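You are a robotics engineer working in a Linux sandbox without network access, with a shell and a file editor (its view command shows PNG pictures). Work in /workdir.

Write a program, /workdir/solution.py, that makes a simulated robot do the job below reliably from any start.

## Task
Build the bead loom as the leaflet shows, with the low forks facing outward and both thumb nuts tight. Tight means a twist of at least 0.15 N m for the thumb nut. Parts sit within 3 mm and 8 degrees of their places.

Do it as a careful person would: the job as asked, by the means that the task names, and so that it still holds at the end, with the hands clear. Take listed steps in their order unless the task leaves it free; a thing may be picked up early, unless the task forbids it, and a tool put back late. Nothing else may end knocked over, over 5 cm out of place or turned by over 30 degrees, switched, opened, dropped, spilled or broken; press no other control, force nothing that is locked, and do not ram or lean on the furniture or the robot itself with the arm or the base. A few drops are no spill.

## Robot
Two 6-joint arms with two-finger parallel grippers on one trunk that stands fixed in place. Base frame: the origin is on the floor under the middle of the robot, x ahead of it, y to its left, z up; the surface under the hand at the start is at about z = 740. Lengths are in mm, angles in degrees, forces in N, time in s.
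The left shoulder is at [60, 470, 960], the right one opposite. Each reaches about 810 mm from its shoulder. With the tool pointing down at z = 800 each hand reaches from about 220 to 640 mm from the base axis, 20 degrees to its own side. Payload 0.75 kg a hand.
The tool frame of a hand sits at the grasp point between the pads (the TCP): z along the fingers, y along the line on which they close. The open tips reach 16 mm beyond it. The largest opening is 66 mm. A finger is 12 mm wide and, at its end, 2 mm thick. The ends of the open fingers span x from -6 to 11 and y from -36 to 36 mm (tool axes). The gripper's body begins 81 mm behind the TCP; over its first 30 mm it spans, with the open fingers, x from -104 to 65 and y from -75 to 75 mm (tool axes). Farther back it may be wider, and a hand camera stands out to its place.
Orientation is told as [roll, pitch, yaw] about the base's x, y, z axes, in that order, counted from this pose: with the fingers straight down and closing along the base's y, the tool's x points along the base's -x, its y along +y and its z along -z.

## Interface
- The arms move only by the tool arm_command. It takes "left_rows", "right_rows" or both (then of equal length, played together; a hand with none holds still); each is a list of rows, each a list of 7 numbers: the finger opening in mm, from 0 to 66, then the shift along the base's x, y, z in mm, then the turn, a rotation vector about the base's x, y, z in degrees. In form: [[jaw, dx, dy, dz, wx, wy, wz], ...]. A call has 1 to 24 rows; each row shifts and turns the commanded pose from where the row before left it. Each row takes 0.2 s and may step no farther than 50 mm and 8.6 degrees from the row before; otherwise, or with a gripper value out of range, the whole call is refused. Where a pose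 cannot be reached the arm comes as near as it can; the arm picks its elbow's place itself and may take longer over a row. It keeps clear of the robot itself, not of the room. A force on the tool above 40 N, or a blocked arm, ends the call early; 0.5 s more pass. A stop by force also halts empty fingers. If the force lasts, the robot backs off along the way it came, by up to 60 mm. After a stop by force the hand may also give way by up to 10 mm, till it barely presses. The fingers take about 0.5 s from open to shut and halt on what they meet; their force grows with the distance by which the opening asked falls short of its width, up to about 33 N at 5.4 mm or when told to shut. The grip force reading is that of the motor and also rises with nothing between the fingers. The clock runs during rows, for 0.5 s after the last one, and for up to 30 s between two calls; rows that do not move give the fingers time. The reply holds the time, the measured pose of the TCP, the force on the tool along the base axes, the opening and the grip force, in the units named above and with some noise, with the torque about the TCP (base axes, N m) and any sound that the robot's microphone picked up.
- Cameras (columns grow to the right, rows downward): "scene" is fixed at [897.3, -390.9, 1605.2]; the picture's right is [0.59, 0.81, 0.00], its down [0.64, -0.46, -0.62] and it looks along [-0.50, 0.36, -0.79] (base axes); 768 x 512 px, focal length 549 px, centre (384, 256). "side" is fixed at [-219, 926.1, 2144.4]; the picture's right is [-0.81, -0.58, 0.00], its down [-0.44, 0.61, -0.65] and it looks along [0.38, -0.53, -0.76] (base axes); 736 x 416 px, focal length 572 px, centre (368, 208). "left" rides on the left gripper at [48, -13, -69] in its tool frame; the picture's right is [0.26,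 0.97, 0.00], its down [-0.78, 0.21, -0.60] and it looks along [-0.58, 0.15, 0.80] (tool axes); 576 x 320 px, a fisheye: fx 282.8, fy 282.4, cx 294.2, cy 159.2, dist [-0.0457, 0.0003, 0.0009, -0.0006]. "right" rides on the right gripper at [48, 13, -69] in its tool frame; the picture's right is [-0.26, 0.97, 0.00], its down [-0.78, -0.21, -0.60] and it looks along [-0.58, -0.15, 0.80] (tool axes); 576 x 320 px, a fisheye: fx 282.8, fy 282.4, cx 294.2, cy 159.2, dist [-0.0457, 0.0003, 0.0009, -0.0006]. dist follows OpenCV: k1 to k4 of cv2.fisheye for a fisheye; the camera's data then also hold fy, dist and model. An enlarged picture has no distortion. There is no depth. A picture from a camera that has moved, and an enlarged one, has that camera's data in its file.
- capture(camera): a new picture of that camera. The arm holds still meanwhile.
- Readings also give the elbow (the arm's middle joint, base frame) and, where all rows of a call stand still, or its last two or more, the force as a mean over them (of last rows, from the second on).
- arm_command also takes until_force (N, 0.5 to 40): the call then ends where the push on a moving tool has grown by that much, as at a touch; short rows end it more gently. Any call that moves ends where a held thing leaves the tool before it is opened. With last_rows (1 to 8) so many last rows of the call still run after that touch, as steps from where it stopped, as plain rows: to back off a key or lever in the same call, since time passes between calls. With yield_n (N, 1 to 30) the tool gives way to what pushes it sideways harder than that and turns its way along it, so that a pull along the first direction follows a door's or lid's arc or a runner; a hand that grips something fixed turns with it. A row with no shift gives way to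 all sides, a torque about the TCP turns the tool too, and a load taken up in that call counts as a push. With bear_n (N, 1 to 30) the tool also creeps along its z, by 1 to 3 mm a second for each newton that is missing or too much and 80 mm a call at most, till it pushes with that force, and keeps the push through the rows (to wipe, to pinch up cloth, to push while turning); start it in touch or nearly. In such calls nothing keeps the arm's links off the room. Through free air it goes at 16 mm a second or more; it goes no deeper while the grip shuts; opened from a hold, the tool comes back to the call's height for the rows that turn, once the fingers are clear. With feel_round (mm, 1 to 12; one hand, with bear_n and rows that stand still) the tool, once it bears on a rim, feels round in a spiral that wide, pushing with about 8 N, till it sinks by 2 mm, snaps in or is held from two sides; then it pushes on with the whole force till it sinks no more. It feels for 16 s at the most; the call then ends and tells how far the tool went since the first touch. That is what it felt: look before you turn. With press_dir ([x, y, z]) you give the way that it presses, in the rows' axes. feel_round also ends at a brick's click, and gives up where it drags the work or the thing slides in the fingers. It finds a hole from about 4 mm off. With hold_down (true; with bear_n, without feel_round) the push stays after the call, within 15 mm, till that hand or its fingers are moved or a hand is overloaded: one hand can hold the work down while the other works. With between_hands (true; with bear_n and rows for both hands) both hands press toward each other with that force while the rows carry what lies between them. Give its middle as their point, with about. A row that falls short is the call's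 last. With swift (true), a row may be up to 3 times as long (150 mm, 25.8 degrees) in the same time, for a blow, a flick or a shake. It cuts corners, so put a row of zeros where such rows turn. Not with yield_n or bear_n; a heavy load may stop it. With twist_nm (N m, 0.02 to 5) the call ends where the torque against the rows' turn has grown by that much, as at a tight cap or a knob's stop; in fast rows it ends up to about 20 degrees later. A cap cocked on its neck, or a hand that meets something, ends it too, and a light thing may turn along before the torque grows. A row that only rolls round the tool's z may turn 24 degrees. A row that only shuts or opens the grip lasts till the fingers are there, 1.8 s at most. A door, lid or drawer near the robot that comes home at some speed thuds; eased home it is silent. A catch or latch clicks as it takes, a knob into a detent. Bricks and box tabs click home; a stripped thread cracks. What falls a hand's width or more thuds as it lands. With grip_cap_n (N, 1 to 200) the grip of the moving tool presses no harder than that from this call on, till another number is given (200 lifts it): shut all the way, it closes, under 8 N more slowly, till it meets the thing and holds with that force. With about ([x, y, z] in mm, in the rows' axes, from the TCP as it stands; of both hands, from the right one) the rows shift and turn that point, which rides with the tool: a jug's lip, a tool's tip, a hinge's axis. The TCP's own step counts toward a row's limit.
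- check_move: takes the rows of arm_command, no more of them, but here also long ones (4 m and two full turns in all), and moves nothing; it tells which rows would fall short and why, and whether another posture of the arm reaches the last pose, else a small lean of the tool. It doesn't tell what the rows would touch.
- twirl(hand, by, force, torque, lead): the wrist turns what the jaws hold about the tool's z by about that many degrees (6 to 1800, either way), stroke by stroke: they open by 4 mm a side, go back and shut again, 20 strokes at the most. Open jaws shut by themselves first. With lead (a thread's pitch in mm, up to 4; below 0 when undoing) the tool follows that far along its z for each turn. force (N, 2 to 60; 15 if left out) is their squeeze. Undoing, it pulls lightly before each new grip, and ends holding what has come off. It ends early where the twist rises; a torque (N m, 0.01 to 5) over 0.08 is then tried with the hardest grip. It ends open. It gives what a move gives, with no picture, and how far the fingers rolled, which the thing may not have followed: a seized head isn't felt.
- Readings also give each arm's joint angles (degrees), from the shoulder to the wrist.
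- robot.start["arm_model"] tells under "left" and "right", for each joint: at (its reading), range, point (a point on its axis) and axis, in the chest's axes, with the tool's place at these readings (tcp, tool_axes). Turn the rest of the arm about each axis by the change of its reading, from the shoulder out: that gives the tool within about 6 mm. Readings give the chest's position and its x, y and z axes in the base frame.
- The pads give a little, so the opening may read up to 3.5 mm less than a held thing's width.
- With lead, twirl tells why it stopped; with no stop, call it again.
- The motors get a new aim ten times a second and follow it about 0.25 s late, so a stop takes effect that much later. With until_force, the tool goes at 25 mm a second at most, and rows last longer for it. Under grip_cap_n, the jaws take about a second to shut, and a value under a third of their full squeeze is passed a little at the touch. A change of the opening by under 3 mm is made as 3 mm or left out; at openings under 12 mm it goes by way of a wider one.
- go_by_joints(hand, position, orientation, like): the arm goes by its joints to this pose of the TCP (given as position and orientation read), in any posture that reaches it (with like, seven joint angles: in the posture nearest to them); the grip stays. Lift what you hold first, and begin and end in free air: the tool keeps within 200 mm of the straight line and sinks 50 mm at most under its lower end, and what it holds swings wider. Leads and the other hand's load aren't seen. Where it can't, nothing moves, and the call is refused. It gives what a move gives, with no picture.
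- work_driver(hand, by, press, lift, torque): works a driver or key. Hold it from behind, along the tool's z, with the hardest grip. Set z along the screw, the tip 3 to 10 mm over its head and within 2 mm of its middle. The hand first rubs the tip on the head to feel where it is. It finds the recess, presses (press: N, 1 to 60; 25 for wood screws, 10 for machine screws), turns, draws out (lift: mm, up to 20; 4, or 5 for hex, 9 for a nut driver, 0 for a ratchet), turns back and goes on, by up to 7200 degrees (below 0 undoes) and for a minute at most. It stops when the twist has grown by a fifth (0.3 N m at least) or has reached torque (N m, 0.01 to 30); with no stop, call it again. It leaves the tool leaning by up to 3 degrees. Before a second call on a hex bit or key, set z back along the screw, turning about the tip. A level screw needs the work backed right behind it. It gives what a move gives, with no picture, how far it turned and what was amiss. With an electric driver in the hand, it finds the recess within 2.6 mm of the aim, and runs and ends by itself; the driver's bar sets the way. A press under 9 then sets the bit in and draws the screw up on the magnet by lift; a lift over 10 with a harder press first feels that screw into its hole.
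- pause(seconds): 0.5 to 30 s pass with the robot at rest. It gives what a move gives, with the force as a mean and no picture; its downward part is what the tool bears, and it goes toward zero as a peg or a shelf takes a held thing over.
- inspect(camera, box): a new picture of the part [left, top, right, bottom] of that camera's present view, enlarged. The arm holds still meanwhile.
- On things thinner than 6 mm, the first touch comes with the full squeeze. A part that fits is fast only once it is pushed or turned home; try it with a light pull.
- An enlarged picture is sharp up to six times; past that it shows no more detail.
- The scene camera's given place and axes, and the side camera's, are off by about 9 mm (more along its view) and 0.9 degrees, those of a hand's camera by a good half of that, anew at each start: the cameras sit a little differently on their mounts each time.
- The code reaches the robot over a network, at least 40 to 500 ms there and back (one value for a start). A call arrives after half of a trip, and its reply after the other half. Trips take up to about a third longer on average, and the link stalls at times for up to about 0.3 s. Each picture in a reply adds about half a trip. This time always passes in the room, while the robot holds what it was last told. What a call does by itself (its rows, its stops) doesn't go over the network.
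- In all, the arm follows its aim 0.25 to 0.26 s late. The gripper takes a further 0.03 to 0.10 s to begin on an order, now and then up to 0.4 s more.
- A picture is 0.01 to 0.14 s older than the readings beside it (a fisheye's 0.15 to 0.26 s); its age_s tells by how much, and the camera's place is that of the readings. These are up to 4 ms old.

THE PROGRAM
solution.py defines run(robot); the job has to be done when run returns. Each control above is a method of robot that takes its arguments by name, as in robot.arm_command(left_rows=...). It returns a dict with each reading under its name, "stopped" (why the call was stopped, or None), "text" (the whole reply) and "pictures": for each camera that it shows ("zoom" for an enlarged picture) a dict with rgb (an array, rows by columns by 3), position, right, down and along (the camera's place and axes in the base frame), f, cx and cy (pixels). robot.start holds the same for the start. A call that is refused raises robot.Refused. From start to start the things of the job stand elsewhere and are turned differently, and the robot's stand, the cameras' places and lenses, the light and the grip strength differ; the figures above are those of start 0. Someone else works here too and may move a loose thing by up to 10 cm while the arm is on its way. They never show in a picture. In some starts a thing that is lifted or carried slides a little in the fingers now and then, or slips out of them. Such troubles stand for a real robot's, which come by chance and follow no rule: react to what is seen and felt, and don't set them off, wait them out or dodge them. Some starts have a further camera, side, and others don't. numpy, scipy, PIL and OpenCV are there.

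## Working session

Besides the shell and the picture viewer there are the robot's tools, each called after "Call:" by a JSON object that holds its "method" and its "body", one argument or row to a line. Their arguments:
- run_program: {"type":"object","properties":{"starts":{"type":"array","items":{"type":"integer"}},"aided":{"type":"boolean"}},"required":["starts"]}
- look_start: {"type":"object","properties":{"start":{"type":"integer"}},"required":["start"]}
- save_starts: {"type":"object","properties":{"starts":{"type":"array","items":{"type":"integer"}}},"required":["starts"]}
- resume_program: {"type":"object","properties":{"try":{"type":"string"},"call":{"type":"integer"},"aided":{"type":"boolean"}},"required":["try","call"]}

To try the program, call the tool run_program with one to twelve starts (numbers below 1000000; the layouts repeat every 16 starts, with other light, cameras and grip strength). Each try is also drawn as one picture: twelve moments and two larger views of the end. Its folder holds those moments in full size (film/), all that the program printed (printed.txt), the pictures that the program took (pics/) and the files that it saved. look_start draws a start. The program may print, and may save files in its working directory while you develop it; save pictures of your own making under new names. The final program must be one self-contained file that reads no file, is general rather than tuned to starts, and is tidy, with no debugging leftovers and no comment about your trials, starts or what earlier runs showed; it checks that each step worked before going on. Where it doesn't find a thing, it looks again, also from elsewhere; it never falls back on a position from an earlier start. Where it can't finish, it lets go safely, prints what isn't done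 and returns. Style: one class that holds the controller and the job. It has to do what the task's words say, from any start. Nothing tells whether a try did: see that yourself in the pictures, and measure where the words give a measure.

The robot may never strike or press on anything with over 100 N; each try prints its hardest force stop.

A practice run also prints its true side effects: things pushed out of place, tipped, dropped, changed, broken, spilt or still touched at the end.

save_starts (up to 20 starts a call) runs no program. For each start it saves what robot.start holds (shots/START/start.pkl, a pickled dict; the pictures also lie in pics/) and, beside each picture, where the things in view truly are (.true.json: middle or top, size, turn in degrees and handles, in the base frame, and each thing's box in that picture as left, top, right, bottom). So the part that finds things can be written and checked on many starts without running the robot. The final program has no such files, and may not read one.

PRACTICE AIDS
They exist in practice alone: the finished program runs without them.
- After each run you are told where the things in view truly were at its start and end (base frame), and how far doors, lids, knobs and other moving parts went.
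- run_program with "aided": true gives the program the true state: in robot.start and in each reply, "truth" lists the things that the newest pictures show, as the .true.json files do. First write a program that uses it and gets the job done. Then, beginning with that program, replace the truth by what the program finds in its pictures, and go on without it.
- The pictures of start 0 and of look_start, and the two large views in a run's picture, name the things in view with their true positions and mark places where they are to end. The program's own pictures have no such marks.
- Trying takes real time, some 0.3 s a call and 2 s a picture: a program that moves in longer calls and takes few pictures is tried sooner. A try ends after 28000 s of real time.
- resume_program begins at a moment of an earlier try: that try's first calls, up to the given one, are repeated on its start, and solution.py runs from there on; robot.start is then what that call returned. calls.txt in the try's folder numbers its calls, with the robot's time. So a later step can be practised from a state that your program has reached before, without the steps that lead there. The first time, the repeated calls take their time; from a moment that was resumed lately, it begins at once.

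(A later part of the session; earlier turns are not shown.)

```bash
cd /workdir && cat src/h_skills.py
```

```text
    # ----------------------------------------------------------------------- taking and placing

    def take(self, move):
        """Looks at the thing from close by, grips it as planned and lifts it clear."""
        arm, hold, thing = move.arm, move.grip, move.thing
        planned = self.pose(thing)
        arm.jaw = 66.0
        self.travel(arm, shifted(planned @ move.start @ hold.pose, UP * 70), 1)
        self.expect(self.look(arm), thing)
        place = self.pose(thing) @ move.start
        goal = place @ hold.pose
        arm.jaw = min(hold.width + 16, 66.0)
        self.steer(arm, shifted(goal, UP * 45), shifted(goal, UP * 20))
        self.arrive(arm, goal, np.array([0, 0, 10.0]), 0, 1.3)
        self.set_jaw(arm, 0)
        if abs(arm.opening + 1.0 - hold.width) > 3.5:
            self.failed_goals.append(goal)
            self.set_jaw(arm, hold.width + 16)
            raise Setback(f"the grip on the {thing.name} missed", thing)
        offset = twist_between(np.eye(4), inverse(goal) @ self.tool(arm)) * ALONG_PADS
        self.put(thing, inverse(hold.pose @ nudged(np.eye(4), offset)), spread(1, 0.5, 0.8, 0.6, 2, 0.6), holder=arm)
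        arm.width = arm.opening
        self.rise(arm, 45)

    def see_held(self, arm, view):
        """Learns how the held thing lies in the fingers, where it may have slid a little or far."""
        thing, far = arm.held, max(arm.held.kind.shape.radius / 5, 6)
        self.loosen(thing.slot, spread(1, 0.1, 1, 0.2, 2.5, 0.2))
        fit, doubt = self.measure(view, thing), self.doubt.copy()
        self.loosen(thing.slot, spread(0.8 * far, 0.3, far, 0.6, 10, 0.6))
        slid_far = self.measure(view, thing)
        if slid_far.score > fit.score + 0.04:
            fit = slid_far
        else:
            self.doubt = doubt
        if abs(arm.opening - arm.width) > 3 or fit.count < 20 or fit.score < thing.kind.sure:
            raise Setback(f"the {thing.name} is not seen in the hand")
        self.learn(fit)

    def hover(self, arm, parent, pose, mouth):
        """Brings the held thing over the mouth of its place, looking at both on the way.

        Gives the tool's goal and the point of the tool at which the thing will touch first."""
        thing = arm.held

        def goal():
            return (self.pose(parent) @ pose if parent else pose) @ inverse(self.own_pose(thing))

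        self.travel(arm, shifted(goal(), UP * (mouth + 48)), 1)
        for height in (mouth + 20, mouth + 13):
            view = self.look(arm)
            if parent:
                self.expect(view, parent)
            self.see_held(arm, view)
            self.steer(arm, shifted(goal(), UP * height), rest=int(height > mouth + 15))
        point = carry(self.own_pose(thing), (0, 0, -TENON) if thing.sort == "upright" and pose[2, 2] > 0.9 else (0, 0, 0))
        return goal(), point

    def insert(self, arm, goal, point, mouth):
        """Lowers the held thing, stirring it where it bears on a rim; tells whether it went all the way."""
        left, radii = self.lower(arm, goal, point, mouth), [8.0, 6.0, 4.0, 2.0]
        while left > (2.2 if mouth else 4.0):
            if not radii:
                return False
            self.stir(arm, goal, point, radii.pop())
            stuck, left = left, self.miss(arm, goal, point)[1]
            if left < stuck - 1.2:
                left = self.lower(arm, goal, point, mouth)
        return True

    def place(self, arm, move):
        """Sets the held thing down as planned; where it stays on a rim, lifts it and aims anew."""
        mouth, pose = move.seat.depth if move.seat else 0.0, move.pose
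        for _ in range(4):
            goal, point = self.hover(arm, move.parent, pose, mouth)
            if self.settle(arm, goal, point, mouth + 2, 0.8 if mouth else 2.0):
                if self.insert(arm, goal, point, mouth):
                    return self.let_go(arm, move.parent, pose, SEATED if move.seat else STANDING)
                self.unload(arm)
            self.rise(arm, 35)
            self.loosen(self.base.slot, spread(1, 1, 0.01, 0.01, 0.01, 0.4))
        self.failed_goals.append(goal)
        raise Setback(f"the {arm.held.name} does not go in")

    def let_go(self, arm, parent, pose, doubt):
        """Opens the fingers, draws the hand up and looks where the thing has come to rest."""
        thing = arm.held
        self.unload(arm)
        self.set_jaw(arm, arm.opening + 15)
        self.put(thing, pose, doubt, parent)
        self.rise(arm, 60)
        self.set_jaw(arm, 66)
        self.expect(self.look(arm), thing)

    def carry_out(self, move):
        """Takes a thing and puts it at a seat or a free spot."""
        self.take(move)
        if move.seat and move.thing.sort == "nut":
            self.start_nut(move.arm, move.seat)
        else:
            self.place(move.arm, move)

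    # ----------------------------------------------------------------------- thumb nuts

    def stroke(self, arm, nut, angle, **options):
        """Turns the gripped nut clockwise about its own axis; tells whether the stroke ran to its end."""
        start, axis, aims = tool_pose(arm, arm.aim), frame((NUT_OFFSET, 0, 0)), []
        for turn in np.linspace(0, angle, math.ceil(angle / 7.9) + 1)[1:]:
            aims.append(joint_angles(arm, start @ axis @ flat(0, 0, 0, turn) @ inverse(axis)))
        whole = self.play(arm, aims, **options)
        if abs(arm.opening - arm.width) > 3:
            raise Setback("the thumb nut has left the fingers", nut)
        return whole

    def see_nut(self, arm, nut):
        """Looks at the nut on its stud, with which the base may have been drawn along."""
        self.loosen(self.base.slot, spread(3, 3, 0.01, 0.01, 0.01, 1))
        self.loosen(nut.slot, spread(0.1, 0.1, 1, 0.3, 0.3, 0.1))
        self.expect(self.look(arm), nut)

    def straddle(self, arm, nut, floor):
        """Brings the open fingertips to either side of the nut, at least so far above the spool; tells whether they got there."""
        point, foot = np.array([NUT_OFFSET, 0, 16]), self.pose(nut)[:3, 3]
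        goal = frame(foot, self.tool(arm)[:3, :3]) @ frame(-point)
        arm.free = None
        for count in range(18):
            beside, above = self.miss(arm, goal, point)
            if above < max(TABLE + NUT_FOOT + floor - foot[2], -3):
                self.steer(arm, shifted(goal, UP * 3.5))
                self.nudge(arm, [arm.aim + np.eye(6)[1] * (arm.sag - (arm.aim - arm.q)[1]) / 2])
            elif above < 5 + count / 10 and beside < 1.3 + count / 12:
                break
            elif self.sink(arm, goal, point, 2.0 * (above >= 5)):
                self.unload(arm)
                break
        beside, above = self.miss(arm, goal, point)
        return above < 7 and beside < 3

    def pinch_nut(self, arm):
        """Shuts the fingers; tells whether they hold the nut and nothing else."""
        self.set_jaw(arm, 0)
        arm.width = arm.opening
        return abs(arm.opening - 23) < 2.5

    def regrip(self, arm, nut):
        """Opens the fingers, turns the wrist back and grips the nut again, the tips just clear of the spool."""
        self.set_jaw(arm, 42)
        back = np.r_[arm.aim[:5], -STROKE / 2 * arm.side]
        turn = tool_pose(arm, back)[:3, :3] - tool_pose(arm, arm.aim)[:3, :3]
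        self.nudge(arm, [back, joint_angles(arm, shifted(tool_pose(arm, back), -turn[:, 0] * NUT_OFFSET))], 1)
        for floor in (1.2, 2.4, 3.2):
            self.see_nut(arm, nut)
            if self.straddle(arm, nut, floor) and self.pinch_nut(arm):
                return
            self.set_jaw(arm, 42)
        raise Setback("the grip on the thumb nut missed", nut)

    def tighten(self, arm, nut):
        """Turns the nut on until the fingers slip, again and again from the angle at which they bite on its flutes.

        Gives the twists that this took, each paired with the twist of the empty wrist."""
        twists, roll = [], np.eye(6)[5] * arm.side
        for count in range(6):
            if count and not self.pinch_nut(arm):
                break
            self.stroke(arm, nut, 14)
            loaded = arm.twist
            back = 13 if loaded > 0.29 else 5
            self.set_jaw(arm, 32)
            self.nudge(arm, [arm.aim - (back + 6) * roll, arm.aim - back * roll])
            twists.append((loaded, arm.twist))
        return twists

    def start_nut(self, arm, seat):
        """Sets the held nut on its stud and gives it the first stroke."""
        nut = arm.held
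        turn = min(nut.kind.turns, key=lambda turn: abs(STROKE / 2 + arm.side * joint_angles(
            arm, self.pose(self.base) @ seat.pose @ turn @ inverse(self.own_pose(nut)))[5]))
        start = shifted(seat.pose @ turn, UP * (seat.depth - LEAD_IN))
        goal, point = self.hover(arm, self.base, start, LEAD_IN)
        if angle_between(goal[:3, 2], -UP) > 7 or length(point[:2] - (NUT_OFFSET, 0)) > 4:
            raise Setback("the thumb nut has slid in the fingers")
        self.arrive(arm, goal, point, LEAD_IN + 2, 0.8)
        self.lower(arm, goal, point, LEAD_IN)
        in_hand = self.own_pose(nut)
        self.put(nut, start, spread(0.3, 0.3, 1, 1, 1, 1), self.base)
        for _ in range(3):
            self.stroke(arm, nut, STROKE / 3)
            if self.miss(arm, goal, point)[1] > 2:
                self.stir(arm, goal, point, 2.0)
        beside, above = self.miss(arm, goal, point)
        if beside > 4 or above > 2:
            self.put(nut, in_hand, spread(1, 1, 1, 2, 2, 2), holder=arm)
            raise Setback("the thumb nut does not go onto its stud")

    def reach_for(self, nut):
        """The arm whose fingers are round a nut on its stud; if there is none, the best one is brought there."""
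        for arm in self.arms:
            if length(self.tool(arm)[:3, 3] - self.pose(nut)[:3, 3]) < 25:
                return arm
        options = []
        for arm in self.arms:
            axes = about_z(heading(self.pose(nut)[:3, 3] - arm.shoulder) - STROKE / 2) @ TOOL_DOWN
            pose = frame(self.pose(nut)[:3, 3] + UP * 3, axes) @ frame((-NUT_OFFSET, 0, -16))
            options.append((strain(arm, pose), arm, pose))
        cost, arm, pose = min(options, key=lambda option: option[0])
        if cost == np.inf:
            raise Setback("the thumb nut on its stud is out of reach")
        arm.jaw = 42.0
        self.travel(arm, shifted(pose, UP * 40))
        self.arrive(arm, pose, np.array([NUT_OFFSET, 0, 16]), 3, 1.5)
        return arm

    def run_down(self, nut):
        """Turns a nut on its stud stroke by stroke until the twist rises, then tightens it."""
        arm, twists, seated = self.reach_for(nut), [], False
        for _ in range(22):
            self.regrip(arm, nut)
            if not seated:
                seated = not self.stroke(arm, nut, STROKE, twist_nm=0.1) or arm.twist > 0.3
                nut.rest = shifted(nut.rest, -UP * np.clip(self.pose(nut)[2, 3] - TABLE - NUT_FOOT, 0, PITCH * STROKE / 360))
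                continue
            twists += self.tighten(arm, nut)
            loaded, empty = np.array(twists).T
            nut.twist = np.sort(loaded)[-3:].mean() - empty.mean()
            if nut.twist < TIGHT / 2:
                twists, seated = [], False
            elif len(twists) >= (12 if nut.twist > FIRM_TWIST else 24):
                self.set_jaw(arm, 42)
                self.rise(arm, 50)
                self.set_jaw(arm, 66)
                return self.see_nut(arm, nut)
        raise Setback("the thumb nut does not get tight", nut)

    # ----------------------------------------------------------------------- sliding things

    def pull(self, pull):
        """Draws the base along a planned track by the shut fingertips in a mortise."""
        arm, obstacles = pull.arm, self.obstacles([self.base])
        stands = [self.stand(), *pull.track]

        def tool_at(stand, hold):
            return flat(*stand[:2], TABLE, stand[2]) @ frame(pull.handle) @ hold.pose

        def cost(hold):
            poses = [tool_at(stands[index], hold) for index in (0, len(stands) // 2, -1)]
            if trunk_distance(carry(shifted(poses[-1], np.r_[pull.way * 18, -6]), hand_points(0, arm.side))) < 0:
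                return np.inf
            return hold.cost + sum(strain(arm, pose) + self.room_cost(arm, pose, 0, obstacles) for pose in poses) / 3

        hold = min(handle_grips(), key=cost)
        if cost(hold) == np.inf:
            return False
        arm.jaw, self.vain_pulls = 66.0, self.vain_pulls + 1
        self.travel(arm, shifted(tool_at(self.stand(), hold), UP * 70), 1)
        self.expect(self.look(arm), self.base)
        self.set_jaw(arm, 0)
        goal = tool_at(self.stand(), hold)
        self.steer(arm, shifted(goal, UP * 28))
        self.arrive(arm, goal, TIP, 11, 2.0)
        if self.lower(arm, goal, TIP, 9) > 4:
            self.failed_goals.append(goal)
            raise Setback("the fingertips did not find the mortise", self.base)
        for first in range(0, len(pull.track), 6):
            leg = [self.stand(), *pull.track[first:first + 6]]
            arrived = self.drag(arm, [tool_at(stand, hold) for stand in leg[1:]], pull.way)
            x, y, yaw = min(leg, key=lambda stand: self.miss(arm, tool_at(stand, hold), TIP)[0])
            self.put(self.base, flat(x, y, TABLE, yaw), spread(12, 12, 0.3, 0.1, 0.1, 4))
            self.expect(self.look(arm), self.base)
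            if not arrived or length((self.stand() - leg[-1]) * (1, 1, 2.5)) > 18:
                break
        self.ease(arm)
        self.rise(arm, 50)
        self.loosen(self.base.slot, spread(7, 7, 0.05, 0.02, 0.02, 2.5))
        for thing in self.known():
            if thing.parent is self.base and not thing.done:
                self.loosen(thing.slot, STANDING * 4)
        self.set_jaw(arm, 66)
        self.expect(self.look(arm), self.base)
        gaps_left = [length((stand - stands[-1]) * (1, 1, 2.5)) for stand in (stands[0], self.stand())]
        self.vain_pulls -= gaps_left[1] < max(gaps_left[0] - 25, gaps_left[0] / 2)
        return True

    def drag(self, arm, track, way):
        """Leads the loaded fingertips along a track, the aim running ahead as far as it takes.

        They may hardly press down, which would pin the base to the table, nor ride up. Tells whether they got to the end."""
        goal, before = track[-1], np.inf
        for _ in range(len(track) + 14):
            here, pulling = carry(self.tool(arm), TIP), length(arm.force[:2])
            left = (carry(goal, TIP) - here)[:2] @ way
            if left < 3 or pulling > 30:
                return left < 3
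            near, slopes = track[max(len(track) - 1 - int(left / STRIDE), 0)], self.point_slopes(arm, TIP)
            give = slopes[:3].T / 1000 / RADIAN / JOINT_STIFFNESS[:, None]
            off = carry(near, TIP) - here
            if off[2] < -8.5:
                return False
            if before - left < 3 and pulling > 10:
                change = give @ np.r_[way * 4, 0]
            else:
                spin = wrapped(heading(near[:2, 1]) - heading(self.tool(arm)[:2, 1]))
                ahead = min(left, 12 if before < np.inf else 8)
                change = np.linalg.solve(slopes, np.r_[off[:2] / 2 + way * (ahead - off[:2] @ way / 2), 0, 0, 0, spin / 2])
            excess = arm.force[2] - 4 - 3 * max(-off[2] - 2, 0)
            change += give[:, 2] * excess if excess > 0 else np.linalg.solve(slopes, np.eye(6)[2] * np.clip(off[2] - 1, -1.5, 2))
            aim = arm.aim + change
            if abs(aim - arm.q)[:5].max() > 7.2 or trunk_distance(carry(tool_pose(arm, aim), hand_points(0, arm.side))) < -5:
                return False
            if not self.play(arm, [aim - change / 2, aim]):
                return False
            before = left
        return False

    def rake(self, thing):
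        """Draws a part into the open by the shut fingertips, which press lightly on its top."""
        obstacles, points = self.obstacles([thing]), carry(self.pose(thing), thing.kind.shape.edges[:, :3])
        middle = carry(self.pose(thing), thing.kind.shape.middle)
        top, upper = np.r_[middle[:2], points[:, 2].max()], points[points[:, 2] > middle[2] - 2]

        def promise(way):
            end = top + way * RAKE
            beyond = max(min(length((end - arm.shoulder)[:2]) for arm in self.arms) - 560, self.front + 20 - end[0], 0)
            return sum(least_distance(upper + way * RAKE * share, obstacles) for share in (0.2, 0.5, 1)) - beyond

        def cost(option):
            arm, pose = option
            return sum(strain(arm, end) + self.room_cost(arm, end, 0, obstacles) for end in (pose, shifted(pose, way * RAKE)))

        way = max((about_z(angle)[:, 0] for angle in range(0, 360, 15)), key=promise)
        poses = [flat(0, 0, 0, heading(way)) @ hold.pose for hold in handle_grips()]
        arm, goal = min(itertools.product(self.arms, [shifted(pose, top - carry(pose, TIP)) for pose in poses]), key=cost)
        if cost((arm, goal)) < np.inf:
            arm.jaw = 0.0
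            self.travel(arm, shifted(goal, UP * 30))
            self.arrive(arm, goal, TIP, 4, 2.0)
            self.lower(arm, shifted(goal, -UP * 4), TIP, 0)
            self.drag(arm, [shifted(goal, way * step - UP * 3) for step in np.arange(STRIDE, RAKE + 1, STRIDE)], way[:2])
            self.ease(arm)
            self.rise(arm, 50)

    def free_up(self, things):
        """Rakes out one of the things that lies loose where no grip can get at it."""
        for thing in things:
            loose = thing.parent is None or thing.parent is self.base
            if loose and self.route(thing, self.free_berths(thing, thing.kind.rests)).cost == np.inf:
                return self.rake(thing)

    def bring_base_near(self):
        """Slides the base, with loose parts first set out of its way, until the open seats are within easy reach."""
        for _ in range(12):
            for plan in self.slide_plans():
                swept = [thing for thing, hit in zip(plan.loose, plan.swept) if hit]
                if swept:
                    track = np.vstack([pull.track for pull in plan.pulls])
                    move = self.route(swept[0], self.free_berths(swept[0], swept[0].kind.rests[:1], track))
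                    if move.cost < np.inf:
                        self.carry_out(move)
                        break
                elif self.pull(plan.pulls[0]):
                    break
            else:
                return
```

```bash
cd /workdir && cat src/i_find.py src/j_job.py
```

```text
    # ----------------------------------------------------------------------- finding things

    def peek(self, point, spin=0, lean=10, arms=None, height=140):
        """A view of a place on the table from the hand that gets there best and finds least in the way."""
        obstacles, options, marks = self.obstacles(), [], ring(*point - UP * 4, 10, 6)[:, :3]
        solids = [solid for pose, sort in obstacles if length(carry(pose, sort.shape.middle) - point) > 3
                  for solid in placed(sort.shape.solids, pose)]
        for arm, slant, turn in itertools.product(arms or self.arms, range(-30, 61, 10), (0, 90, -90, 180)):
            axes = about_z(heading(point - arm.shoulder)) @ about_y(-slant) @ about_z(spin + turn) @ TOOL_DOWN
            pose = frame(np.r_[point[:2], TABLE + 15] + axes[:, 2] / axes[2, 2] * (height - 15), axes)
            cost = strain(arm, pose) + ((slant - lean) / 25) ** 2 + abs(turn) / 45 + 4 * bool(arm.held)
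            if cost < np.inf:
                cost += max(30 - self.clearance(arm, pose, 66, obstacles), 0) ** 2 / 20
                options.append((cost + 16 * hidden(marks, carry(pose, camera_place(arm.side)), solids).mean(), arm, pose))
        if not options:
            return None
        _, arm, pose = min(options, key=lambda option: option[0])
        arm.jaw = arm.jaw if arm.held else 66.0
        self.travel(arm, pose, 1)
        return self.look(arm)

    def overview(self):
        """Enlarged views of the whole table from the fixed cameras, with the arms out of the way."""
        if not self.far_views:
            for arm in self.arms:
                self.park(arm)
            corners = np.array(list(itertools.product((230, 730), (-210, 210), (TABLE, TABLE + 40))))
            views = [self.look_from(camera, corners + (0, y, 0)) for camera in self.cameras for y in (0, 340, -340)]
            self.far_views = [view for view in views if view]
            for view in self.far_views if self.base.rest is not None else []:
                self.observe(view, self.base, self.base.kind.sure, strict=True)
        return self.far_views

    def ground(self, thing, centre, radius, step):
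        """A grid of places round a centre, on the table or on the flat top on which a part would come to lie there."""
        x, y = np.meshgrid(*[np.arange(max(middle - radius, low), min(middle + radius, high), step)
                             for middle, (low, high) in zip(centre, WORK_AREA)])
        places = np.c_[x.ravel(), y.ravel(), np.full(x.size, TABLE)]
        for other in self.known():
            pose = self.pose(other)
            for box in other.kind.shape.bulks if other.sort in ("base", "block", "cradle", "spool") and pose[2, 2] > 0.99 else []:
                beside = distances(carry(inverse(pose), places) * (1, 1, 0) + UP * box[2], box[None])
                if thing.kind.grips:
                    places[beside < 0, 2] = np.maximum(places[beside < 0, 2], pose[2, 3] + box[2] + box[5])
                else:
                    places = places[beside > 40]
        return places

    def match(self, view, thing, centre, radius, tumbled=False):
        """The best fits to a view of a lost thing round a centre, at rest on a flat top or else leaning on something."""
        shape, blockers = self.family(thing)[1], self.blockers(view, [])
        step, view.pose = float(np.clip(shape.radius / 9, 4, 12)), self.viewpoint(view, self.mean)
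        places, eye = self.ground(thing, centre, radius, step), view.pose[:3, 3]
        places = places[inside(view, project(view, places), 8)]
        if thing.kind.grips:
            twins = [solid for other in self.known() if other.sort == thing.sort
                     for solid in placed(other.kind.shape.solids, self.pose(other))]
            middles = places + UP * 10
            places = places[~(hidden(middles, eye, blockers) | hidden(middles + unit(middles - eye) * 90, eye, twins))]
        if not len(places):
            return []
        turn = 0.9 * step / shape.radius / RADIAN
        leeway = spread(6, 6, 9, 9, 9, 9) if tumbled else spread(step, step, 0.3, 0.2, 0.2, turn)
        stances = tumbles(thing.kind) if tumbled else [
            flat(0, 0, 0, yaw) @ rest for rest in thing.kind.rests[:1 if thing.last is None else None]
            for yaw in yaws(thing.kind, rest, turn)]
        starts = proposals(view, shape, thing.colour, np.array(stances), places, step)
        rough = [refine(view, shape, pose, pose, leeway, blockers, 6.0) for pose in starts]
        axes = [0, 2] if thing.kind.axis is None else [thing.kind.axis]
        marks = np.array([np.r_[carry(fit.pose, shape.middle), fit.pose[:3, axes].ravel() * shape.radius] for fit in rough])
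        fits, parts = [], [(pose, sort) for pose, sort in self.obstacles() if sort.grips]
        merits = [proof(fit) + has_colour(view, fit.pose, thing.colour) for fit in rough]
        for guess in (rough[index] for index in distinct(marks, merits, step, 4)):
            fit = self.sight(view, shape, lambda mean: guess.pose, blockers, leeway)
            fit.leeway, fit.middle = leeway, carry(fit.pose, shape.middle)
            fit.rest = fit.pose if tumbled else nudged(guess.start, twist_between(guess.start, fit.pose) * (1, 1, 0, 0, 0, 1))
            if least_distance(fit.middle[None], parts) > 0 and has_colour(view, fit.pose, thing.colour):
                fits.append(fit)
        return fits

    def hints(self, thing):
        """Places that are worth a close look for a lost thing, each with the radius to search."""
        if thing.last is not None:
            yield carry(thing.last, thing.kind.shape.middle), 130
        fits = [fit for view in self.overview() for fit in self.match(view, thing, (0, 0), 1000) if proof(fit) > thing.kind.sure]
        middles = np.array([fit.middle for fit in fits])
        merits = [proof(fit) + sum(proof(other) - thing.kind.sure for other in fits if length(other.middle - fit.middle) < 12)
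                  for fit in fits]
        for index in distinct(middles, merits, 40, 4) if fits else []:
            yield middles[index], 55
        for x, y in itertools.product((340, 580), (0, 200, -200, 400, -400)):
            yield np.array([x, y, TABLE + 30]), 170

    def find(self, thing):
        """Searches for a thing until a close view shows it beyond doubt."""
        for centre, radius in self.hints(thing):
            view = self.peek(centre, 130 * thing.missed, height=140 if thing.kind.grips else 190)
            if view and self.recognise(view, thing, centre, radius):
                return
        thing.missed += 1
        raise Setback(f"the {thing.name} is not found")

    def homes(self, thing):
        """Where a lost thing most likely is, as parent, pose and doubt: a part in its rack or a free seat, else where it was."""
        if not thing.kind.grips:
            return [(None, thing.last, STANDING)]
        seats = [(self.base, seat.pose) for seat in self.seats() if seat.sort == thing.sort]
        twins = [self.pose(other)[:3, 3] for other in self.known() if other.sort == thing.sort]
        return [(parent, pose, ASKEW) for parent, pose in thing.homes + seats
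                if all(length(twin - carry(self.pose(parent), pose[:3, 3])) > 15 for twin in twins)]

    def recognise(self, view, thing, centre, radius):
        """Takes the thing into the belief if the view shows it round the centre: at home, at rest on a top, or leaning."""
        for other in self.known():
            if not other.kind.grips and length(self.pose(other)[:3, 3] - centre) < 260:
                self.observe(view, other, other.kind.sure, strict=True)
        least, again = thing.kind.sure + BEYOND_DOUBT, thing.last is not None
        for parent, pose, doubt in self.homes(thing) if again else []:
            self.put(thing, pose, doubt, parent)
            if (length((self.pose(thing)[:3, 3] - centre)[:2]) < radius and self.observe(view, thing, least)
                    and has_colour(view, self.pose(thing), thing.colour) and self.seen_again(thing)):
                return True
        for tumbled in (False, True) if thing.kind.grips and again else (False,):
            thing.rest = None
            fits = [fit for fit in self.match(view, thing, centre, radius, tumbled) if proof(fit) > least]
            if fits:
                fit = likeliest(fits)
                parent = self.base if thing.kind.grips and gaps(self.stand(), fit.middle[None])[0] < 0 else None
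                self.put(thing, inverse(self.pose(parent)) @ fit.rest if parent else fit.rest, fit.leeway * 4, parent)
                if self.observe(view, thing) and (not again or self.seen_again(thing)):
                    return True
        thing.rest = None
        return False

    def seen_again(self, thing):
        """Tells whether a view from another side bears out where the thing is believed."""
        views = (self.peek(carry(self.pose(thing), thing.kind.shape.middle), spin, 20) for spin in (150, 60, -75))
        return any(not view or self.observe(view, thing, thing.kind.sure + BEYOND_DOUBT / 2) for view in views)

    def calibrate(self, arm):
        """Learns the arm's errors by looking at the base from several sides."""
        centre = self.pose(self.base)[:3, 3] + (-20, -60 * arm.side, 90)
        seen = 0
        for spin, lean, height in ((0, 30, 170), (80, 10, 150), (-80, 20, 150), (170, 30, 150), (40, 20, 170), (-40, 30, 170)):
            view = self.peek(centre, spin, lean, [arm], height)
            seen += bool(view) and self.observe(view, self.base)
            arm.calibrated = seen >= 3 and arm.gauged
            if arm.calibrated:
                return
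        raise Setback(f"the {arm.name} camera does not show the base and the fingers clearly", self.base)

    def table_edge(self):
        """The table's front edge: the nearest line across on which the colour changes in a fixed camera's picture."""
        x, y = np.meshgrid(np.arange(120, 400, 2.0), np.arange(-500, 501, 20.0))
        edges = [TRUNK_FRONT + 35]
        for camera in self.cameras:
            view = view_of(camera.picture)
            view.pose = nudged(view.pose, self.mean[camera.slot])
            pixels = project(view, np.stack([x, y, np.full_like(x, TABLE)], -1))
            colours = sample(view.image, pixels)
            steps = np.median(np.linalg.norm(colours[:, 4:] - colours[:, :-4], axis=-1) * inside(view, pixels)[:, 2:-2], 0)
            edges += [x[0, index + 2] for index in distinct(x[0, 2:-2, None], steps, 12, 3) if steps[index] > 0.3]
        return max(edges)

    def survey(self):
        """Finds whatever is lost, the base first, and with the first survey the free depth of the table."""
        for thing in self.things:
            if thing.rest is None:
                self.find(thing)
            for arm in self.arms:
                if not arm.calibrated:
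                    self.calibrate(arm)
                    for view in self.far_views:
                        self.observe(view, self.base, self.base.kind.sure)
        if self.front is None:
            spans = np.concatenate([carry(self.pose(thing), thing.kind.shape.edges[:, :3])[:, 0] for thing in self.things])
            self.front, self.back = min(self.table_edge(), spans.min() - 5), max(self.back, spans.max() + 20)

    # ----------------------------------------------------------------------- the job

    def candidates(self, seat):
        return [thing for thing in self.things if (thing.sort, thing.colour) == (seat.sort, seat.colour) and not thing.done]

    def sits_in(self, thing, seat, above=0.0):
        """Whether the thing is in its seat, or at most so far above it."""
        off = inverse(self.pose(self.base) @ seat.pose) @ self.pose(thing)
        shift = off[:3, 3] - UP * np.clip(off[2, 3], 0, above)
        cosine = {None: min(off[0, 0], off[2, 2]), 1: abs(off[1, 1]), 2: off[2, 2]}[thing.kind.axis]
        return length(shift) < 2.8 and cosine > math.cos(7 * RADIAN)

    def fill(self, seat):
        """Brings a part to the seat, by as many moves as it takes."""
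        for _ in range(6):
            for thing in self.candidates(seat):
                threaded = thing.sort == "nut" and self.sits_in(thing, seat, seat.depth - 2)
                if threaded:
                    self.run_down(thing)
                    if not self.sits_in(thing, seat, 1.5):
                        raise Setback("the thumb nut is tight above its spool", thing)
                if threaded or self.sits_in(thing, seat):
                    seat.thing, thing.done = thing, True
                    self.put(thing, seat.pose, SOCKETED, self.base)
                    return
            move = self.next_move(self.candidates(seat), seat)
            if not move:
                self.free_up(self.candidates(seat))
                break
            self.carry_out(move)
        raise Setback(f"the {self.candidates(seat)[0].name} does not get to its place", *self.candidates(seat))

    def difficulty(self, seat):
        """How hard a seat is to reach; one with a part already at it comes before all others."""
        if any(self.sits_in(thing, seat, seat.depth) for thing in self.candidates(seat)):
            return np.inf
        sort, place = self.kinds[seat.sort], self.pose(self.base) @ seat.pose
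        return min(99, *[grip_costs(arm, [place], sort.grips, sort.turns).min() for arm in self.arms])

    def assemble(self):
        """Follows the leaflet; within a step the hardest seat goes first, while the others leave it room."""
        for step in self.steps:
            while any(not seat.thing for seat in step):
                self.fill(max((seat for seat in step if not seat.thing), key=self.difficulty))

    def check(self):
        """Looks whether every part still sits in its seat."""
        self.far_views = []
        views = list(self.overview())
        for seat in self.seats():
            thing = seat.thing
            if not any(self.observe(view, thing, thing.kind.sure + BEYOND_DOUBT) for view in views[::-1]):
                view = self.peek(carry(self.pose(thing), thing.kind.shape.middle), height=170)
                if view:
                    self.expect(view, thing)
                    views.append(view)
            if not self.sits_in(thing, seat):
                raise Setback(f"the {thing.name} has left its place", thing)

    # ----------------------------------------------------------------------- setbacks

    def lose(self, thing):
        """Gives up the belief of where a thing is, but for a hint where to look first."""
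        if thing.rest is not None and (not thing.parent or thing.parent.rest is not None):
            thing.last = self.pose(thing)
        if thing.holder:
            thing.holder.held, thing.holder = None, None
        thing.rest, thing.done = None, False
        for seat in self.seats():
            if seat.thing is thing:
                seat.thing = None

    def draw_back(self, arm):
        """Takes a hand that is near the work straight up, after opening it unless it holds something."""
        if arm.adrift:
            self.take_aim(arm)
        height = TABLE + (190 if arm.held else 150) - self.tool(arm)[2, 3]
        if height > 10:
            if not arm.held:
                self.ease(arm)
                self.set_jaw(arm, arm.opening + 15 if arm.opening > 4 else arm.jaw)
            self.rise(arm, height)

    def set_down(self, arm):
        """Puts what the hand holds on a free spot, feeling for the top, as it may lie otherwise than believed."""
        thing = arm.held
        moves = (self.route(thing, self.free_berths(thing, rests)) for rests in (thing.kind.rests[:1], thing.kind.rests))
        move = next((move for move in moves if move.cost < np.inf), None)
        if move:
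            goal = self.berth(move.parent, move.pose).place @ move.grip.pose
            self.travel(arm, shifted(goal, UP * 45))
        else:
            goal = shifted(self.tool(arm), UP * (TABLE + 16 - self.tool(arm)[2, 3]))
        self.steer(arm, shifted(goal, UP * 25))
        self.lower(arm, shifted(goal, -UP * 2), np.zeros(3), 0)
        self.unload(arm)
        self.set_jaw(arm, arm.opening + 15)
        self.lose(thing)
        self.draw_back(arm)

    def recover(self):
        """Gives up what the last setback left in doubt, and takes the hands away from the work."""
        for thing in reversed(self.doubted):
            self.lose(thing)
        self.far_views, self.doubted = [], ()
        self.loosen(self.base.slot, spread(1.5, 1.5, 0.01, 0.01, 0.01, 0.5))
        for arm in self.arms:
            self.draw_back(arm)

    def empty_hands(self):
        for arm in self.arms:
            if arm.held:
                self.set_down(arm)

    def retire(self):
        self.empty_hands()
        for arm in self.arms:
            self.park(arm)

    def undone(self):
        missing = [f"one {thing.name} is not in its place" for thing in self.things if thing.kind.grips and not thing.done]
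        return missing + ["one thumb nut is not tight" for nut in self.nuts if nut.done and nut.twist < TIGHT]

    def attempt(self, steps, tries):
        """Goes through the steps, from the first again after each setback; tells whether it got to the end."""
        for _ in range(tries):
            try:
                self.recover()
                for step in steps:
                    step()
                return True
            except Setback as setback:
                self.doubted = setback.things
                self.report(f"Setback: {setback}.")
            except self.robot.Refused as refusal:
                self.report(f"Refused: {refusal}")
                for arm in self.arms:
                    arm.adrift = True
        return False

    def build(self):
        steps = [self.survey, self.empty_hands, self.survey, self.bring_base_near, self.assemble, self.check]
        checked = self.attempt(steps, MOST_SETBACKS)
        self.attempt([self.retire], 3)
        undone = self.undone() or ([] if checked else ["the last check"])
        self.report("Not done: " + "; ".join(undone) if undone else "The loom is built.")

    @staticmethod
    def report(text):
        print(text)


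def run(robot):
    LoomBuilder(robot).build()
```

```bash
cd /workdir && cat src/g_choose.py; cat devrun.py | head -150; cat sol_dev.py sol_drop.py
```

```text
    # ----------------------------------------------------------------------- choosing grips

    def room_cost(self, arm, pose, opening, obstacles):
        """What the lack of room costs when the hand comes down to a pose and goes up again, and what failures near it add."""
        cost = sum(4 * math.exp(-(length(twist_between(pose, failed)) / 16) ** 2) for failed in self.failed_goals)
        for lift in (0, 10, 25, 50):
            room = self.clearance(arm, shifted(pose, UP * lift), opening, obstacles)
            if room < 3:
                return np.inf
            cost += max(10 - room, 0) ** 2 / 100 + max(6 - room, 0) ** 2 / 10
        return cost

    def best_turn(self, arm, thing, place, hold, rough, obstacles):
        """The full cost of a grip on the thing at a place, and the turn of the thing onto itself that makes it least."""
        best, obstacles = (np.inf, None), obstacles + [(place, thing.kind)]
        for index in np.argsort(rough):
            if rough[index] >= best[0]:
                break
            turn = thing.kind.turns[index]
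            cost = rough[index] + self.room_cost(arm, place @ turn @ hold.pose, min(hold.width + 16, 66), obstacles)
            if cost < best[0]:
                best = cost, turn
        return best

    def berth(self, parent, pose, toll=0.0, seat=None):
        """A place for a part, on the table or on a parent."""
        return Record(parent=parent, pose=pose, place=self.pose(parent) @ pose if parent else pose, toll=toll, seat=seat)

    def free_berths(self, thing, rests, keep_off=None):
        """Places on the table and on the base, within reach of either arm or both, where the thing may rest like this."""
        size = thing.kind.size if len(rests) == 1 else max(thing.kind.size, thing.kind.shape.radius)
        spots = [self.berth(None, flat(x, y, TABLE)) for x in np.arange(self.front + size + 10, self.back - 90, 25)
                 for y in range(-450, 451, 25)]
        spots = [spot for spot in spots if keep_off is None or gaps(keep_off, spot.place[None, :3, 3]).min() > 65]
        spots += [self.berth(self.base, flat(x, y, PLATE)) for x in range(-70, 71, 20) for y in range(-5, 76, 20)
                  if y + size < 105 and self.base.rest is not None]
        places = np.array([spot.place[:3, 3] for spot in spots])
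        room = np.min([distances(carry(inverse(pose), places + UP * 15), sort.shape.bulks) if sort is not self.base.kind else
                       np.where(places[:, 2] > TABLE + 1, 99, distances(carry(inverse(pose), places), sort.shape.bulks))
                       for pose, sort in self.obstacles([thing])], 0) - size
        tolls = np.where(room < 12, np.inf, np.maximum(45 - room, 0) ** 2 / 600)
        tolls += np.linalg.norm(places - self.pose(thing)[:3, 3], axis=1) / 800
        spans = [np.linalg.norm(places[:, :2] - arm.shoulder[:2], axis=1) for arm in self.arms]
        left, right = [(np.maximum(span - 500, 0) ** 2 + np.maximum(380 - span, 0) ** 2) / 4000 for span in spans]
        chosen = {index for far, count in ((left, 3), (right, 3), (left + right, 5))
                  for index in distinct(places, -tolls - far, 38, count)}
        return [self.berth(spots[index].parent, spots[index].pose @ flat(0, 0, 0, yaw) @ rest, PASS_ON + tolls[index] / 2)
                for index in sorted(chosen) for rest in rests for yaw in yaws(thing.kind, rest, 30)]

    def route(self, thing, goals, stops=()):
        """The first move on the thing's cheapest way to one of the goals, on which it may be gripped anew at the stops."""
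        arms, grips = self.arms, thing.kind.grips
        if thing.holder:
            arms, grips = [thing.holder], [Record(pose=inverse(self.own_pose(thing)), width=thing.holder.width, cost=0, lean=0)]
        berths = [self.berth(None, self.pose(thing), np.inf), *stops, *goals]
        holds, obstacles, turns = list(itertools.product(arms, grips)), self.obstacles([thing]), {}
        rough = np.hstack([grip_costs(arm, [berth.place for berth in berths], grips, thing.kind.turns) for arm in arms])
        if thing.sort == "nut" and berths[-1].seat:
            rough[-1, [hold.lean != 0 for _, hold in holds]] = np.inf
        costs, tolls = rough.min(2), np.array([berth.toll for berth in berths])
        if thing.holder:
            costs[0], turns[0, 0] = 0.0, np.eye(4)
        while True:
            path, cost = cheapest_path(costs, tolls, np.arange(len(berths)) > len(stops))
            if not path:
                return Record(cost=np.inf)
            if all(edge in turns for edge in path):
                (arm, hold), berth = holds[path[0][1]], berths[path[1][0]]
                return Record(thing=thing, arm=arm, grip=hold, start=turns[path[0]], parent=berth.parent, seat=berth.seat,
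                              pose=berth.pose @ turns[path[1]], cost=cost)
            for place, index in set(path) - set(turns):
                costs[place, index], turns[place, index] = self.best_turn(
                    holds[index][0], thing, berths[place].place, holds[index][1], rough[place, index], obstacles)

    def next_move(self, things, seat):
        """The first move on the cheapest way of one of the things to the seat, or None if there is no way."""
        goals = [self.berth(self.base, seat.pose, seat=seat)]
        for rests in (things[0].kind.rests[:1], things[0].kind.rests):
            move = min((self.route(thing, goals, self.free_berths(thing, rests)) for thing in things), key=lambda move: move.cost)
            if move.cost < np.inf:
                return move
        return None

    # ----------------------------------------------------------------------- choosing where the base stands

    def stand(self):
        pose = self.pose(self.base)
        return np.array([*pose[:2, 3], heading(pose[:2, 0])])

    def stand_cost(self, stands):
        """How hard the open seats are to reach, for each of these stands of the base."""
        total = np.zeros(stands.shape[:-1])
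        for seat in (seat for seat in self.seats() if not seat.thing and seat.sort != "spool"):
            sort = self.kinds[seat.sort]
            if not hasattr(seat, "wrists"):
                seat.wrists = wrist_places(self.arms[0], seat.pose, sort.grips[:1 if seat.sort == "nut" else None], sort.turns)
            wrists, costs = spun(stands, seat.wrists[0]), seat.wrists[1]
            rack = {"upright": self.block, "roller": self.cradle, "bar": self.cradle}.get(seat.sort)
            efforts = [(reach_strain(arm, wrists) * (2 if seat.sort == "nut" else 1) + costs).min(-1)
                       + (PASS_ON if rack and self.pose(rack)[1, 3] * arm.side > 0 else 0) for arm in self.arms]
            total += np.minimum(*efforts)
        if any(not seat.thing for seat in self.steps[-1]):
            spots = spun(stands, rectangle(0, 35, PLATE, 70, 40, 70))[..., :2]
            total += sum(np.maximum(np.linalg.norm(spots - arm.shoulder[:2], axis=-1) - 580, 0) ** 2
                         for arm in self.arms).min(-1) / 1200
        overhang = self.overhang(stands)
        return total + np.maximum(overhang, 0) / 6 + np.maximum(overhang - MOST_OVERHANG, 0) / 2

    def overhang(self, stands):
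        """How far the base juts over the table's front edge."""
        return self.front - spun(stands, np.array(list(itertools.product((-160, 160), (-95, 95), [0]))))[..., 0].min(-1)

    def slides(self, start):
        """All short and long pulls at a mortise that may follow a start, each with its cost."""
        ways = np.array([about_z(angle)[:2, 0] for angle in range(0, 360, 15)])
        walls = np.vstack([carry(self.pose(rack), rectangle(0, 0, 0, 100, 62, 8)[:, :3]) for rack in (self.block, self.cradle)]
                          + [line((self.back - 30, -300, 0), (self.back - 30, 300, 0), 10)[:, :3]])
        loose = [thing for thing in self.known() if thing.kind.grips and not thing.parent and not thing.holder]
        places = np.array([self.pose(thing)[:3, 3] for thing in loose]).reshape(-1, 3)
        sizes = np.array([thing.kind.size for thing in loose])
        least_gap = min(14, gaps(start.stand, walls).min() - 0.5)
        leeway = np.minimum(sizes + 14, gaps(start.stand, places) - 0.5)
        options = []
        for arm, seat in itertools.product(self.arms, (seat for seat in self.steps[3] if not seat.thing)):
            handle = seat.pose[:3, 3]
            if length((spun(start.stand, handle[None])[0] - arm.shoulder)[:2]) > 650:
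                continue
            stands = slid(start.stand, handle, ways, 24)
            span = np.linalg.norm((spun(stands, handle[None])[..., 0, :] - arm.shoulder)[..., :2], axis=-1)
            blocked = (gaps(stands, walls).min(-1) < least_gap) | (span > 650) | (span < 270)
            blocked |= self.overhang(stands) > max(self.overhang(start.stand), MOST_OVERHANG)
            swept = np.maximum.accumulate(gaps(stands, places) < leeway, 1) | start.swept
            effort = start.effort + 1.2 + np.arange(1, 25) * STRIDE / 150 + np.maximum.accumulate(span.clip(570) - 570, 1) / 50
            costs = effort + swept.sum(-1) * 2.0 + self.stand_cost(stands)
            for way, step in np.argwhere(~np.maximum.accumulate(blocked, 1)):
                pull = Record(arm=arm, handle=handle, track=stands[way, :step + 1], way=ways[way])
                options.append(Record(pulls=start.pulls + [pull], stand=stands[way, step], swept=swept[way, step],
                                      effort=effort[way, step], cost=costs[way, step], loose=loose))
        return options

    def slide_plans(self):
        """Sequences of up to three pulls that leave the base at a better stand, the best first."""
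        here = Record(pulls=[], stand=self.stand(), swept=False, effort=0.0)
        plans, starts = [], [here]
        for _ in range(3):
            options = [option for start in starts for option in self.slides(start)]
            if not options:
                break
            places = np.array([option.stand for option in options]) * (1, 1, 2.5)
            starts = [options[index] for index in distinct(places, [-option.cost for option in options], 35, 10)]
            plans += starts
        limit = self.stand_cost(here.stand) - 1.0 - self.vain_pulls ** 2
        return sorted((plan for plan in plans if plan.cost < limit), key=lambda plan: plan.cost)
from dev import *
import traceback,os
class Spy:
    """Wraps the robot: counts calls and pictures, keeps odd reply lines."""
    def __init__(s,robot,pr): s.robot=robot; s.start=robot.start; s.Refused=robot.Refused; s.pr=pr; s.calls=0; s.npic=0; s.last=robot.start; s.truth=robot.start.get('truth'); s.hist=[]
    def __getattr__(s,name):
        f=getattr(s.robot,name)
        def call(**kw):
            r=f(**kw); s.calls+=1
            if name in('inspect','capture'): s.npic+=1; s.pic=list(r['pictures'].values())[0]
            if 'left_position' in r: s.last=r
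            if r.get('truth'): s.truth=r['truth']
            ex=[l for l in r['text'].split('\n') if l and not l.startswith(('left_','right_','chest','t:','truth','stops so far')) and 'joints allow' not in l]
            if name not in('inspect','capture') and (ex or r.get('stopped')): s.pr('  !!',name,r.get('stopped'),ex)
            return r
        return call
class Dev(LoomBuilder):
    verbose=1
    def __init__(s,robot):
        s.f=open('log.txt','w'); s.spy=Spy(robot,s.pr); s.nfit=0; s.moves=[]; os.makedirs('fits',exist_ok=True); s.label=''
        super().__init__(s.spy)
    def pr(s,*a): print(f'[{s.spy.calls}]',*a,file=s.f,flush=True)
    def measure(s,view,thing,*a,**k):
        s.label=thing.name+('(held)' if thing.holder else ''); r=super().measure(view,thing,*a,**k); s.label=''; return r
    def look(s,arm):
        v=super().look(arm); v.n=s.spy.npic; v.pic=s.spy.pic; return v
    def look_from(s,cam,box):
        v=super().look_from(cam,box)
        if v: v.n=s.spy.npic; v.pic=s.spy.pic
        return v
    def match(s,view,thing,centre,radius,tumbled=False):
        s.quiet=True; t=time.time(); fits=super().match(view,thing,centre,radius,tumbled); s.quiet=False; fits=sorted(fits,key=lambda f:-proof(f))
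        s.pr(f'  match {thing.name} pic{view.n} {"close" if view.arm else "far"}{" tumbled"*tumbled} {time.time()-t:.0f}s',*[f'{proof(f):.2f}@{f.middle[0]:.0f},{f.middle[1]:.0f},{f.middle[2]-TABLE:.0f}/{heading(f.pose[:2,0]):.0f}/t{angle_between(f.pose[:3,2],UP):.0f}' for f in fits])
        return fits
    def recognise(s,view,thing,centre,radius):
        s.dump(f'rec_{view.n}',view=view,thing=thing,centre=centre,radius=radius); r=super().recognise(view,thing,centre,radius); s.pr('RECOG',thing.name,r,centre.round(),radius); return r
    def dump(s,name,**more):
        d={k:v for k,v in s.__dict__.items() if k not in('robot','spy','f','moves')}; vs=[*s.far_views,*[v for v in more.values() if hasattr(v,'spreads')]]
        keep=[(v.image,v.spreads) for v in vs]
        for v in vs: v.image,v.spreads=None,[]
        for k in s.kinds.values(): k.shape.outlines={}
        pickle.dump((d,more),open(name+'.pkl','wb'))
        for v,(a,b) in zip(vs,keep): v.image,v.spreads=a,b
    def sight(s,view,shape,where,blockers,*a):
        f=super().sight(view,shape,where,blockers,*a)
        if not hasattr(view,'n'): view.n=s.spy.npic; view.pic=s.spy.pic
        if getattr(s,'quiet',0): return f
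        s.nfit+=1
        s.pr(f'  fit{s.nfit} pic{view.n} {s.label} score {f.score:.2f} proof {proof(f):.2f} n {f.count} sur {f.surprise:.1f}',f.twist.round(1))
        cv2.imwrite(f'fits/{s.nfit:03d}.jpg',draw(view,[(shape,f.pose,blockers)],text=f'{s.nfit} {s.label} {f.score:.2f}'),[cv2.IMWRITE_JPEG_QUALITY,92])
        pickle.dump(dict(n=view.n,pic={k:v for k,v in view.pic.items() if k!='rgb'},pose=view.pose,shape=Record(**dict(vars(shape),outlines={})),expected=where(s.mean),doubt=f.doubt,bl=blockers,fit=f.pose,score=f.score,label=s.label),open(f'fits/{s.nfit:03d}.pkl','wb'))
        return f
    def play(s,arm,aims,*a,**k):
        r=super().play(arm,aims,*a,**k); L=s.spy.last
        s.moves.append(dict(call=s.spy.calls,h=arm.name,aim=arm.aim,q=arm.q,centre=arm.centre,T=s.tool(arm),F=L[arm.name+'_force'],M=L[arm.name+'_moment'],w=arm.opening)); return r
    def settle(s,arm,goal,point,height,tol):
        c=s.spy.calls
        try: return super().settle(arm,goal,point,height,tol)
        finally: s.pr('  settle',round(height,1),np.round(s.miss(arm,goal,point),2),'rot',twist_between(goal,s.tool(arm))[3:].round(1),s.spy.calls-c,'calls')
    def lower(s,arm,goal,point,mouth):
        c=s.spy.calls; r=super().lower(arm,goal,point,mouth); s.pr('  lower',np.round(s.miss(arm,goal,point),2),'F',arm.force,s.spy.calls-c,'calls'); return r
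    def stir(s,arm,goal,point,radius):
        super().stir(arm,goal,point,radius); s.pr('  STIR',radius,np.round(s.miss(arm,goal,point),2))
    def carry_out(s,m):
        checkpoint(s); s.pr('MOVE',m.thing.name,s.pose(m.thing)[:3,3].round(),m.arm.name,'lean',m.grip.lean,'w',m.grip.width,'cost',round(m.cost,1),'to','seat' if m.seat else 'base' if m.parent else 'table',m.pose[:3,3].round()); return super().carry_out(m)
    def pull(s,p):
        checkpoint(s); s.pr('PULL',p.arm.name,p.handle,s.stand().round(1),'->',p.track[-1].round(1)); r=super().pull(p); s.pr('  pulled',s.stand().round(1)); return r
    def rake(s,t):
        s.pr('RAKE',t.name,s.pose(t)[:3,3].round()); return super().rake(t)
    def sits_in(s,thing,seat,above=0.):
        r=super().sits_in(thing,seat,above); off=inverse(s.pose(s.base)@seat.pose)@s.pose(thing)
        if length(off[:3,3])<15 and not above: s.pr('  sits',thing.name,r,off[:3,3].round(1),'tilt',round(angle_between(off[:3,thing.kind.axis or 2]*np.sign(off[1,1] if thing.kind.axis==1 else 1),np.eye(3)[thing.kind.axis or 2]),1))
        return r
    def recover(s):
        s.dump(f'sb_{s.spy.calls}'); return super().recover()
    def stroke(s,arm,nut,angle,**k):
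        r=super().stroke(arm,nut,angle,**k); s.pr('  stroke',angle,r,'q6',round(arm.q[5]),'M',round(arm.twist,2),'w',arm.opening,'g',s.spy.last[arm.name+'_grip_force'],'off',carry(inverse(s.tool(arm)),s.pose(nut)[:3,3]).round(1),'z',round(s.pose(nut)[2,3]-TABLE,1)); return r
    def tighten(s,arm,nut):
        r=super().tighten(arm,nut); s.pr('  tighten',np.array(r).T.round(2).tolist()); return r
    def survey(s):
        super().survey()
        if not hasattr(s,'compared'):
            from lay import layout
            s.compared=1; s.compare(layout(int(os.getcwd().split('start')[-1])%16))
    def report(s,t): s.pr('REPORT',t); print(t)
    def snap(s,P,rad,tag,cams=None):
        for cam in s.cameras:
            if cams and cam.name not in cams: continue
            p=cam.picture; v=Record(pose=nudged(camera_pose(p),s.mean[cam.slot]),f=p['f'],centre=np.array([p['cx'],p['cy']]))
            u=project(v,np.array(P,float)); h=p['f']*rad/length(P-v.pose[:3,3]); H,W=p['rgb'].shape[:2]
            b=[max(0,u[0]-h*1.4),max(0,u[1]-h),min(W,u[0]+h*1.4),min(H,u[1]+h)]
            if b[2]-b[0]>20 and b[3]-b[1]>20:
                im=s.spy.inspect(camera=cam.name,box=[int(x) for x in b])['pictures']['zoom']['rgb'][...,::-1].copy(); cv2.putText(im,f'{s.spy.calls} {tag}',(4,20),0,.7,(255,255,0),2); cv2.imwrite(f'snap_{s.spy.npic:03d}_{tag}.jpg',im)
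    def from_truth(s):
        tr=s.spy.start['truth']; T=lambda n:[t for t in tr if n in t['name']]; D=spread(3,3,.05,.02,.02,1.5)
        def at(t): return flat(*t['centre'][:2],TABLE,t['yaw'])
        s.put(s.base,at(T('base')[0]),spread(1,1,.05,.02,.02,.5))
        u=T('upright'); c=np.mean([t['centre'] for t in u],0); s.put(s.block,flat(*c[:2],TABLE,u[0]['yaw'])@flat(-4,0,0),D)
        u=T('roller')+T('spring'); c=np.mean([t['centre'] for t in u],0); s.put(s.cradle,flat(*c[:2],TABLE,u[0]['yaw']),D)
        for c,th in s.spools.items(): s.put(th,at(T(c)[0]),D)
        for th,t in zip(s.nuts,T('nut')): s.put(th,at(t),D)
        s.put(s.cup,at(T('cup')[0]),D)
        near=[s.pose(t)[0,3]-t.kind.size for t in s.things if not t.parent and t.kind.grips]
        s.front=min(300,min(near)-5); s.back=max(650,max(carry(s.pose(t),t.kind.shape.edges[:,:3])[:,0].max() for t in s.things)+20)
    def compare(s,truth):
        out=[]
        for t in s.things:
            key={'base':'base','block':'block','cradle':'cradle','spool':t.colour,'nut':'nut','cup':'cup','upright':'upright','roller':'roller','bar':'spring'}[t.sort]
            if not any(t is k for k in s.known()): out.append(t.sort+' LOST'); continue
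            m=carry(s.pose(t),t.kind.shape.middle); tr=min((x for x in truth if key in x['name']),key=lambda x:length((m-x['centre'])[:2]),default=dict(centre=m,yaw=0))
            out.append(f"{t.sort[:3]} {length((m-tr['centre'])[:2]):.0f}"+(f"/{wrapped(heading(s.pose(t)[:2,0])-tr['yaw']):.0f}" if t.sort in('base','upright') else ''))
        s.pr('COMPARE',' '.join(out))
    def save(s):
        pickle.dump(dict(moves=s.moves,mean=s.mean),open('log.pkl','wb'))
        for a in s.arms: s.pr(a.name,'zeros',s.mean[a.zeros],'mount',s.mean[a.mount],'eye',s.mean[a.eye])
        for t in s.known(): s.pr(t.name,s.pose(t)[:3,3].round(1),rotation_vector(s.pose(t)[:3,:3]).round(1))
def guarded(d,f):
    try: f()
    except Exception: d.pr(traceback.format_exc())
    d.save()
def checkpoint(d):
    far,d.far_views=d.far_views,[]; d.dump(f'ck_{d.spy.calls}'); d.far_views=far
def load(run,name,robot=None,call=0):
    st,more=pickle.load(open(glob.glob('/workdir/runs/'+(f'{run:03d}_*' if type(run) is int else '0'+run.replace('s','_start'))+f'/{name}.pkl')[0],'rb'))
    d=Dev.__new__(Dev); d.__dict__.update(st); d.kinds=kinds()
    for t in d.things: t.kind=d.kinds[t.sort]; t.homes=getattr(t,'homes',[]); t.missed=getattr(t,'missed',0); t.colour={'nut':'brass','bar':'steel'}.get(t.sort,t.colour)
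    for q in d.seats(): q.colour={'nut':'brass','bar':'steel'}.get(q.sort,q.colour)
    for v in [*d.far_views,*[v for v in more.values() if hasattr(v,'spreads')]]: v.image=view_of(v.pic).image
    d.f=open('log.txt','w') if robot else sys.stdout; d.robot=d.spy=Spy(robot or Record(start={},Refused=Exception),d.pr); d.spy.calls=call; d.moves=[]; os.makedirs('fits',exist_ok=True); return d,Record(**more)
def restore(robot,run,call): return load(run,f'ck_{call}',robot,call)[0]
import sys; sys.path.insert(0,'/workdir')
from devrun import *
def run(robot):
    d=Dev(robot)
    guarded(d,d.build)
import sys; sys.path.insert(0,'/workdir')
from devrun import *
class Drop(Dev):
    """lets go of some parts in mid-air"""
    def fly(s,arm,pose):
        if arm.held and s.plan.get(arm.held.sort,0)>0 and s.rng.random()<.6 and length(s.tool(arm)[:2,3]-pose[:2,3])>30:
            s.plan[arm.held.sort]-=1; u=s.rng.uniform(0,1); T=s.tool(arm); orig=s.nudge
            def nudge(arm,aims,*a,**k):
                del s.nudge; i=min(1,len(aims)-1); a0=aims[i-1] if i else arm.aim
                s.play(arm,aims[:i]+[a0+u*(aims[i]-a0)]); s.pr('DROP',arm.held.name,s.pose(arm.held)[:3,3].round(),'u',round(u,2))
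                arm.jaw=min(66.,arm.opening+9); s.play(arm,[],2); arm.jaw=0.; s.play(arm,[],2); orig(arm,[],1)
            s.nudge=nudge
        super().fly(arm,pose)
def run(robot):
    d=Drop(robot); n=int(os.getcwd().split('start')[-1]); d.rng=np.random.default_rng(n)
    d.plan=[dict(nut=1,upright=1,bar=1,cup=1),dict(spool=1,nut=1,roller=1,upright=1),dict(cup=1,upright=1,roller=1,bar=1)][n%3]
    guarded(d,d.build)
```

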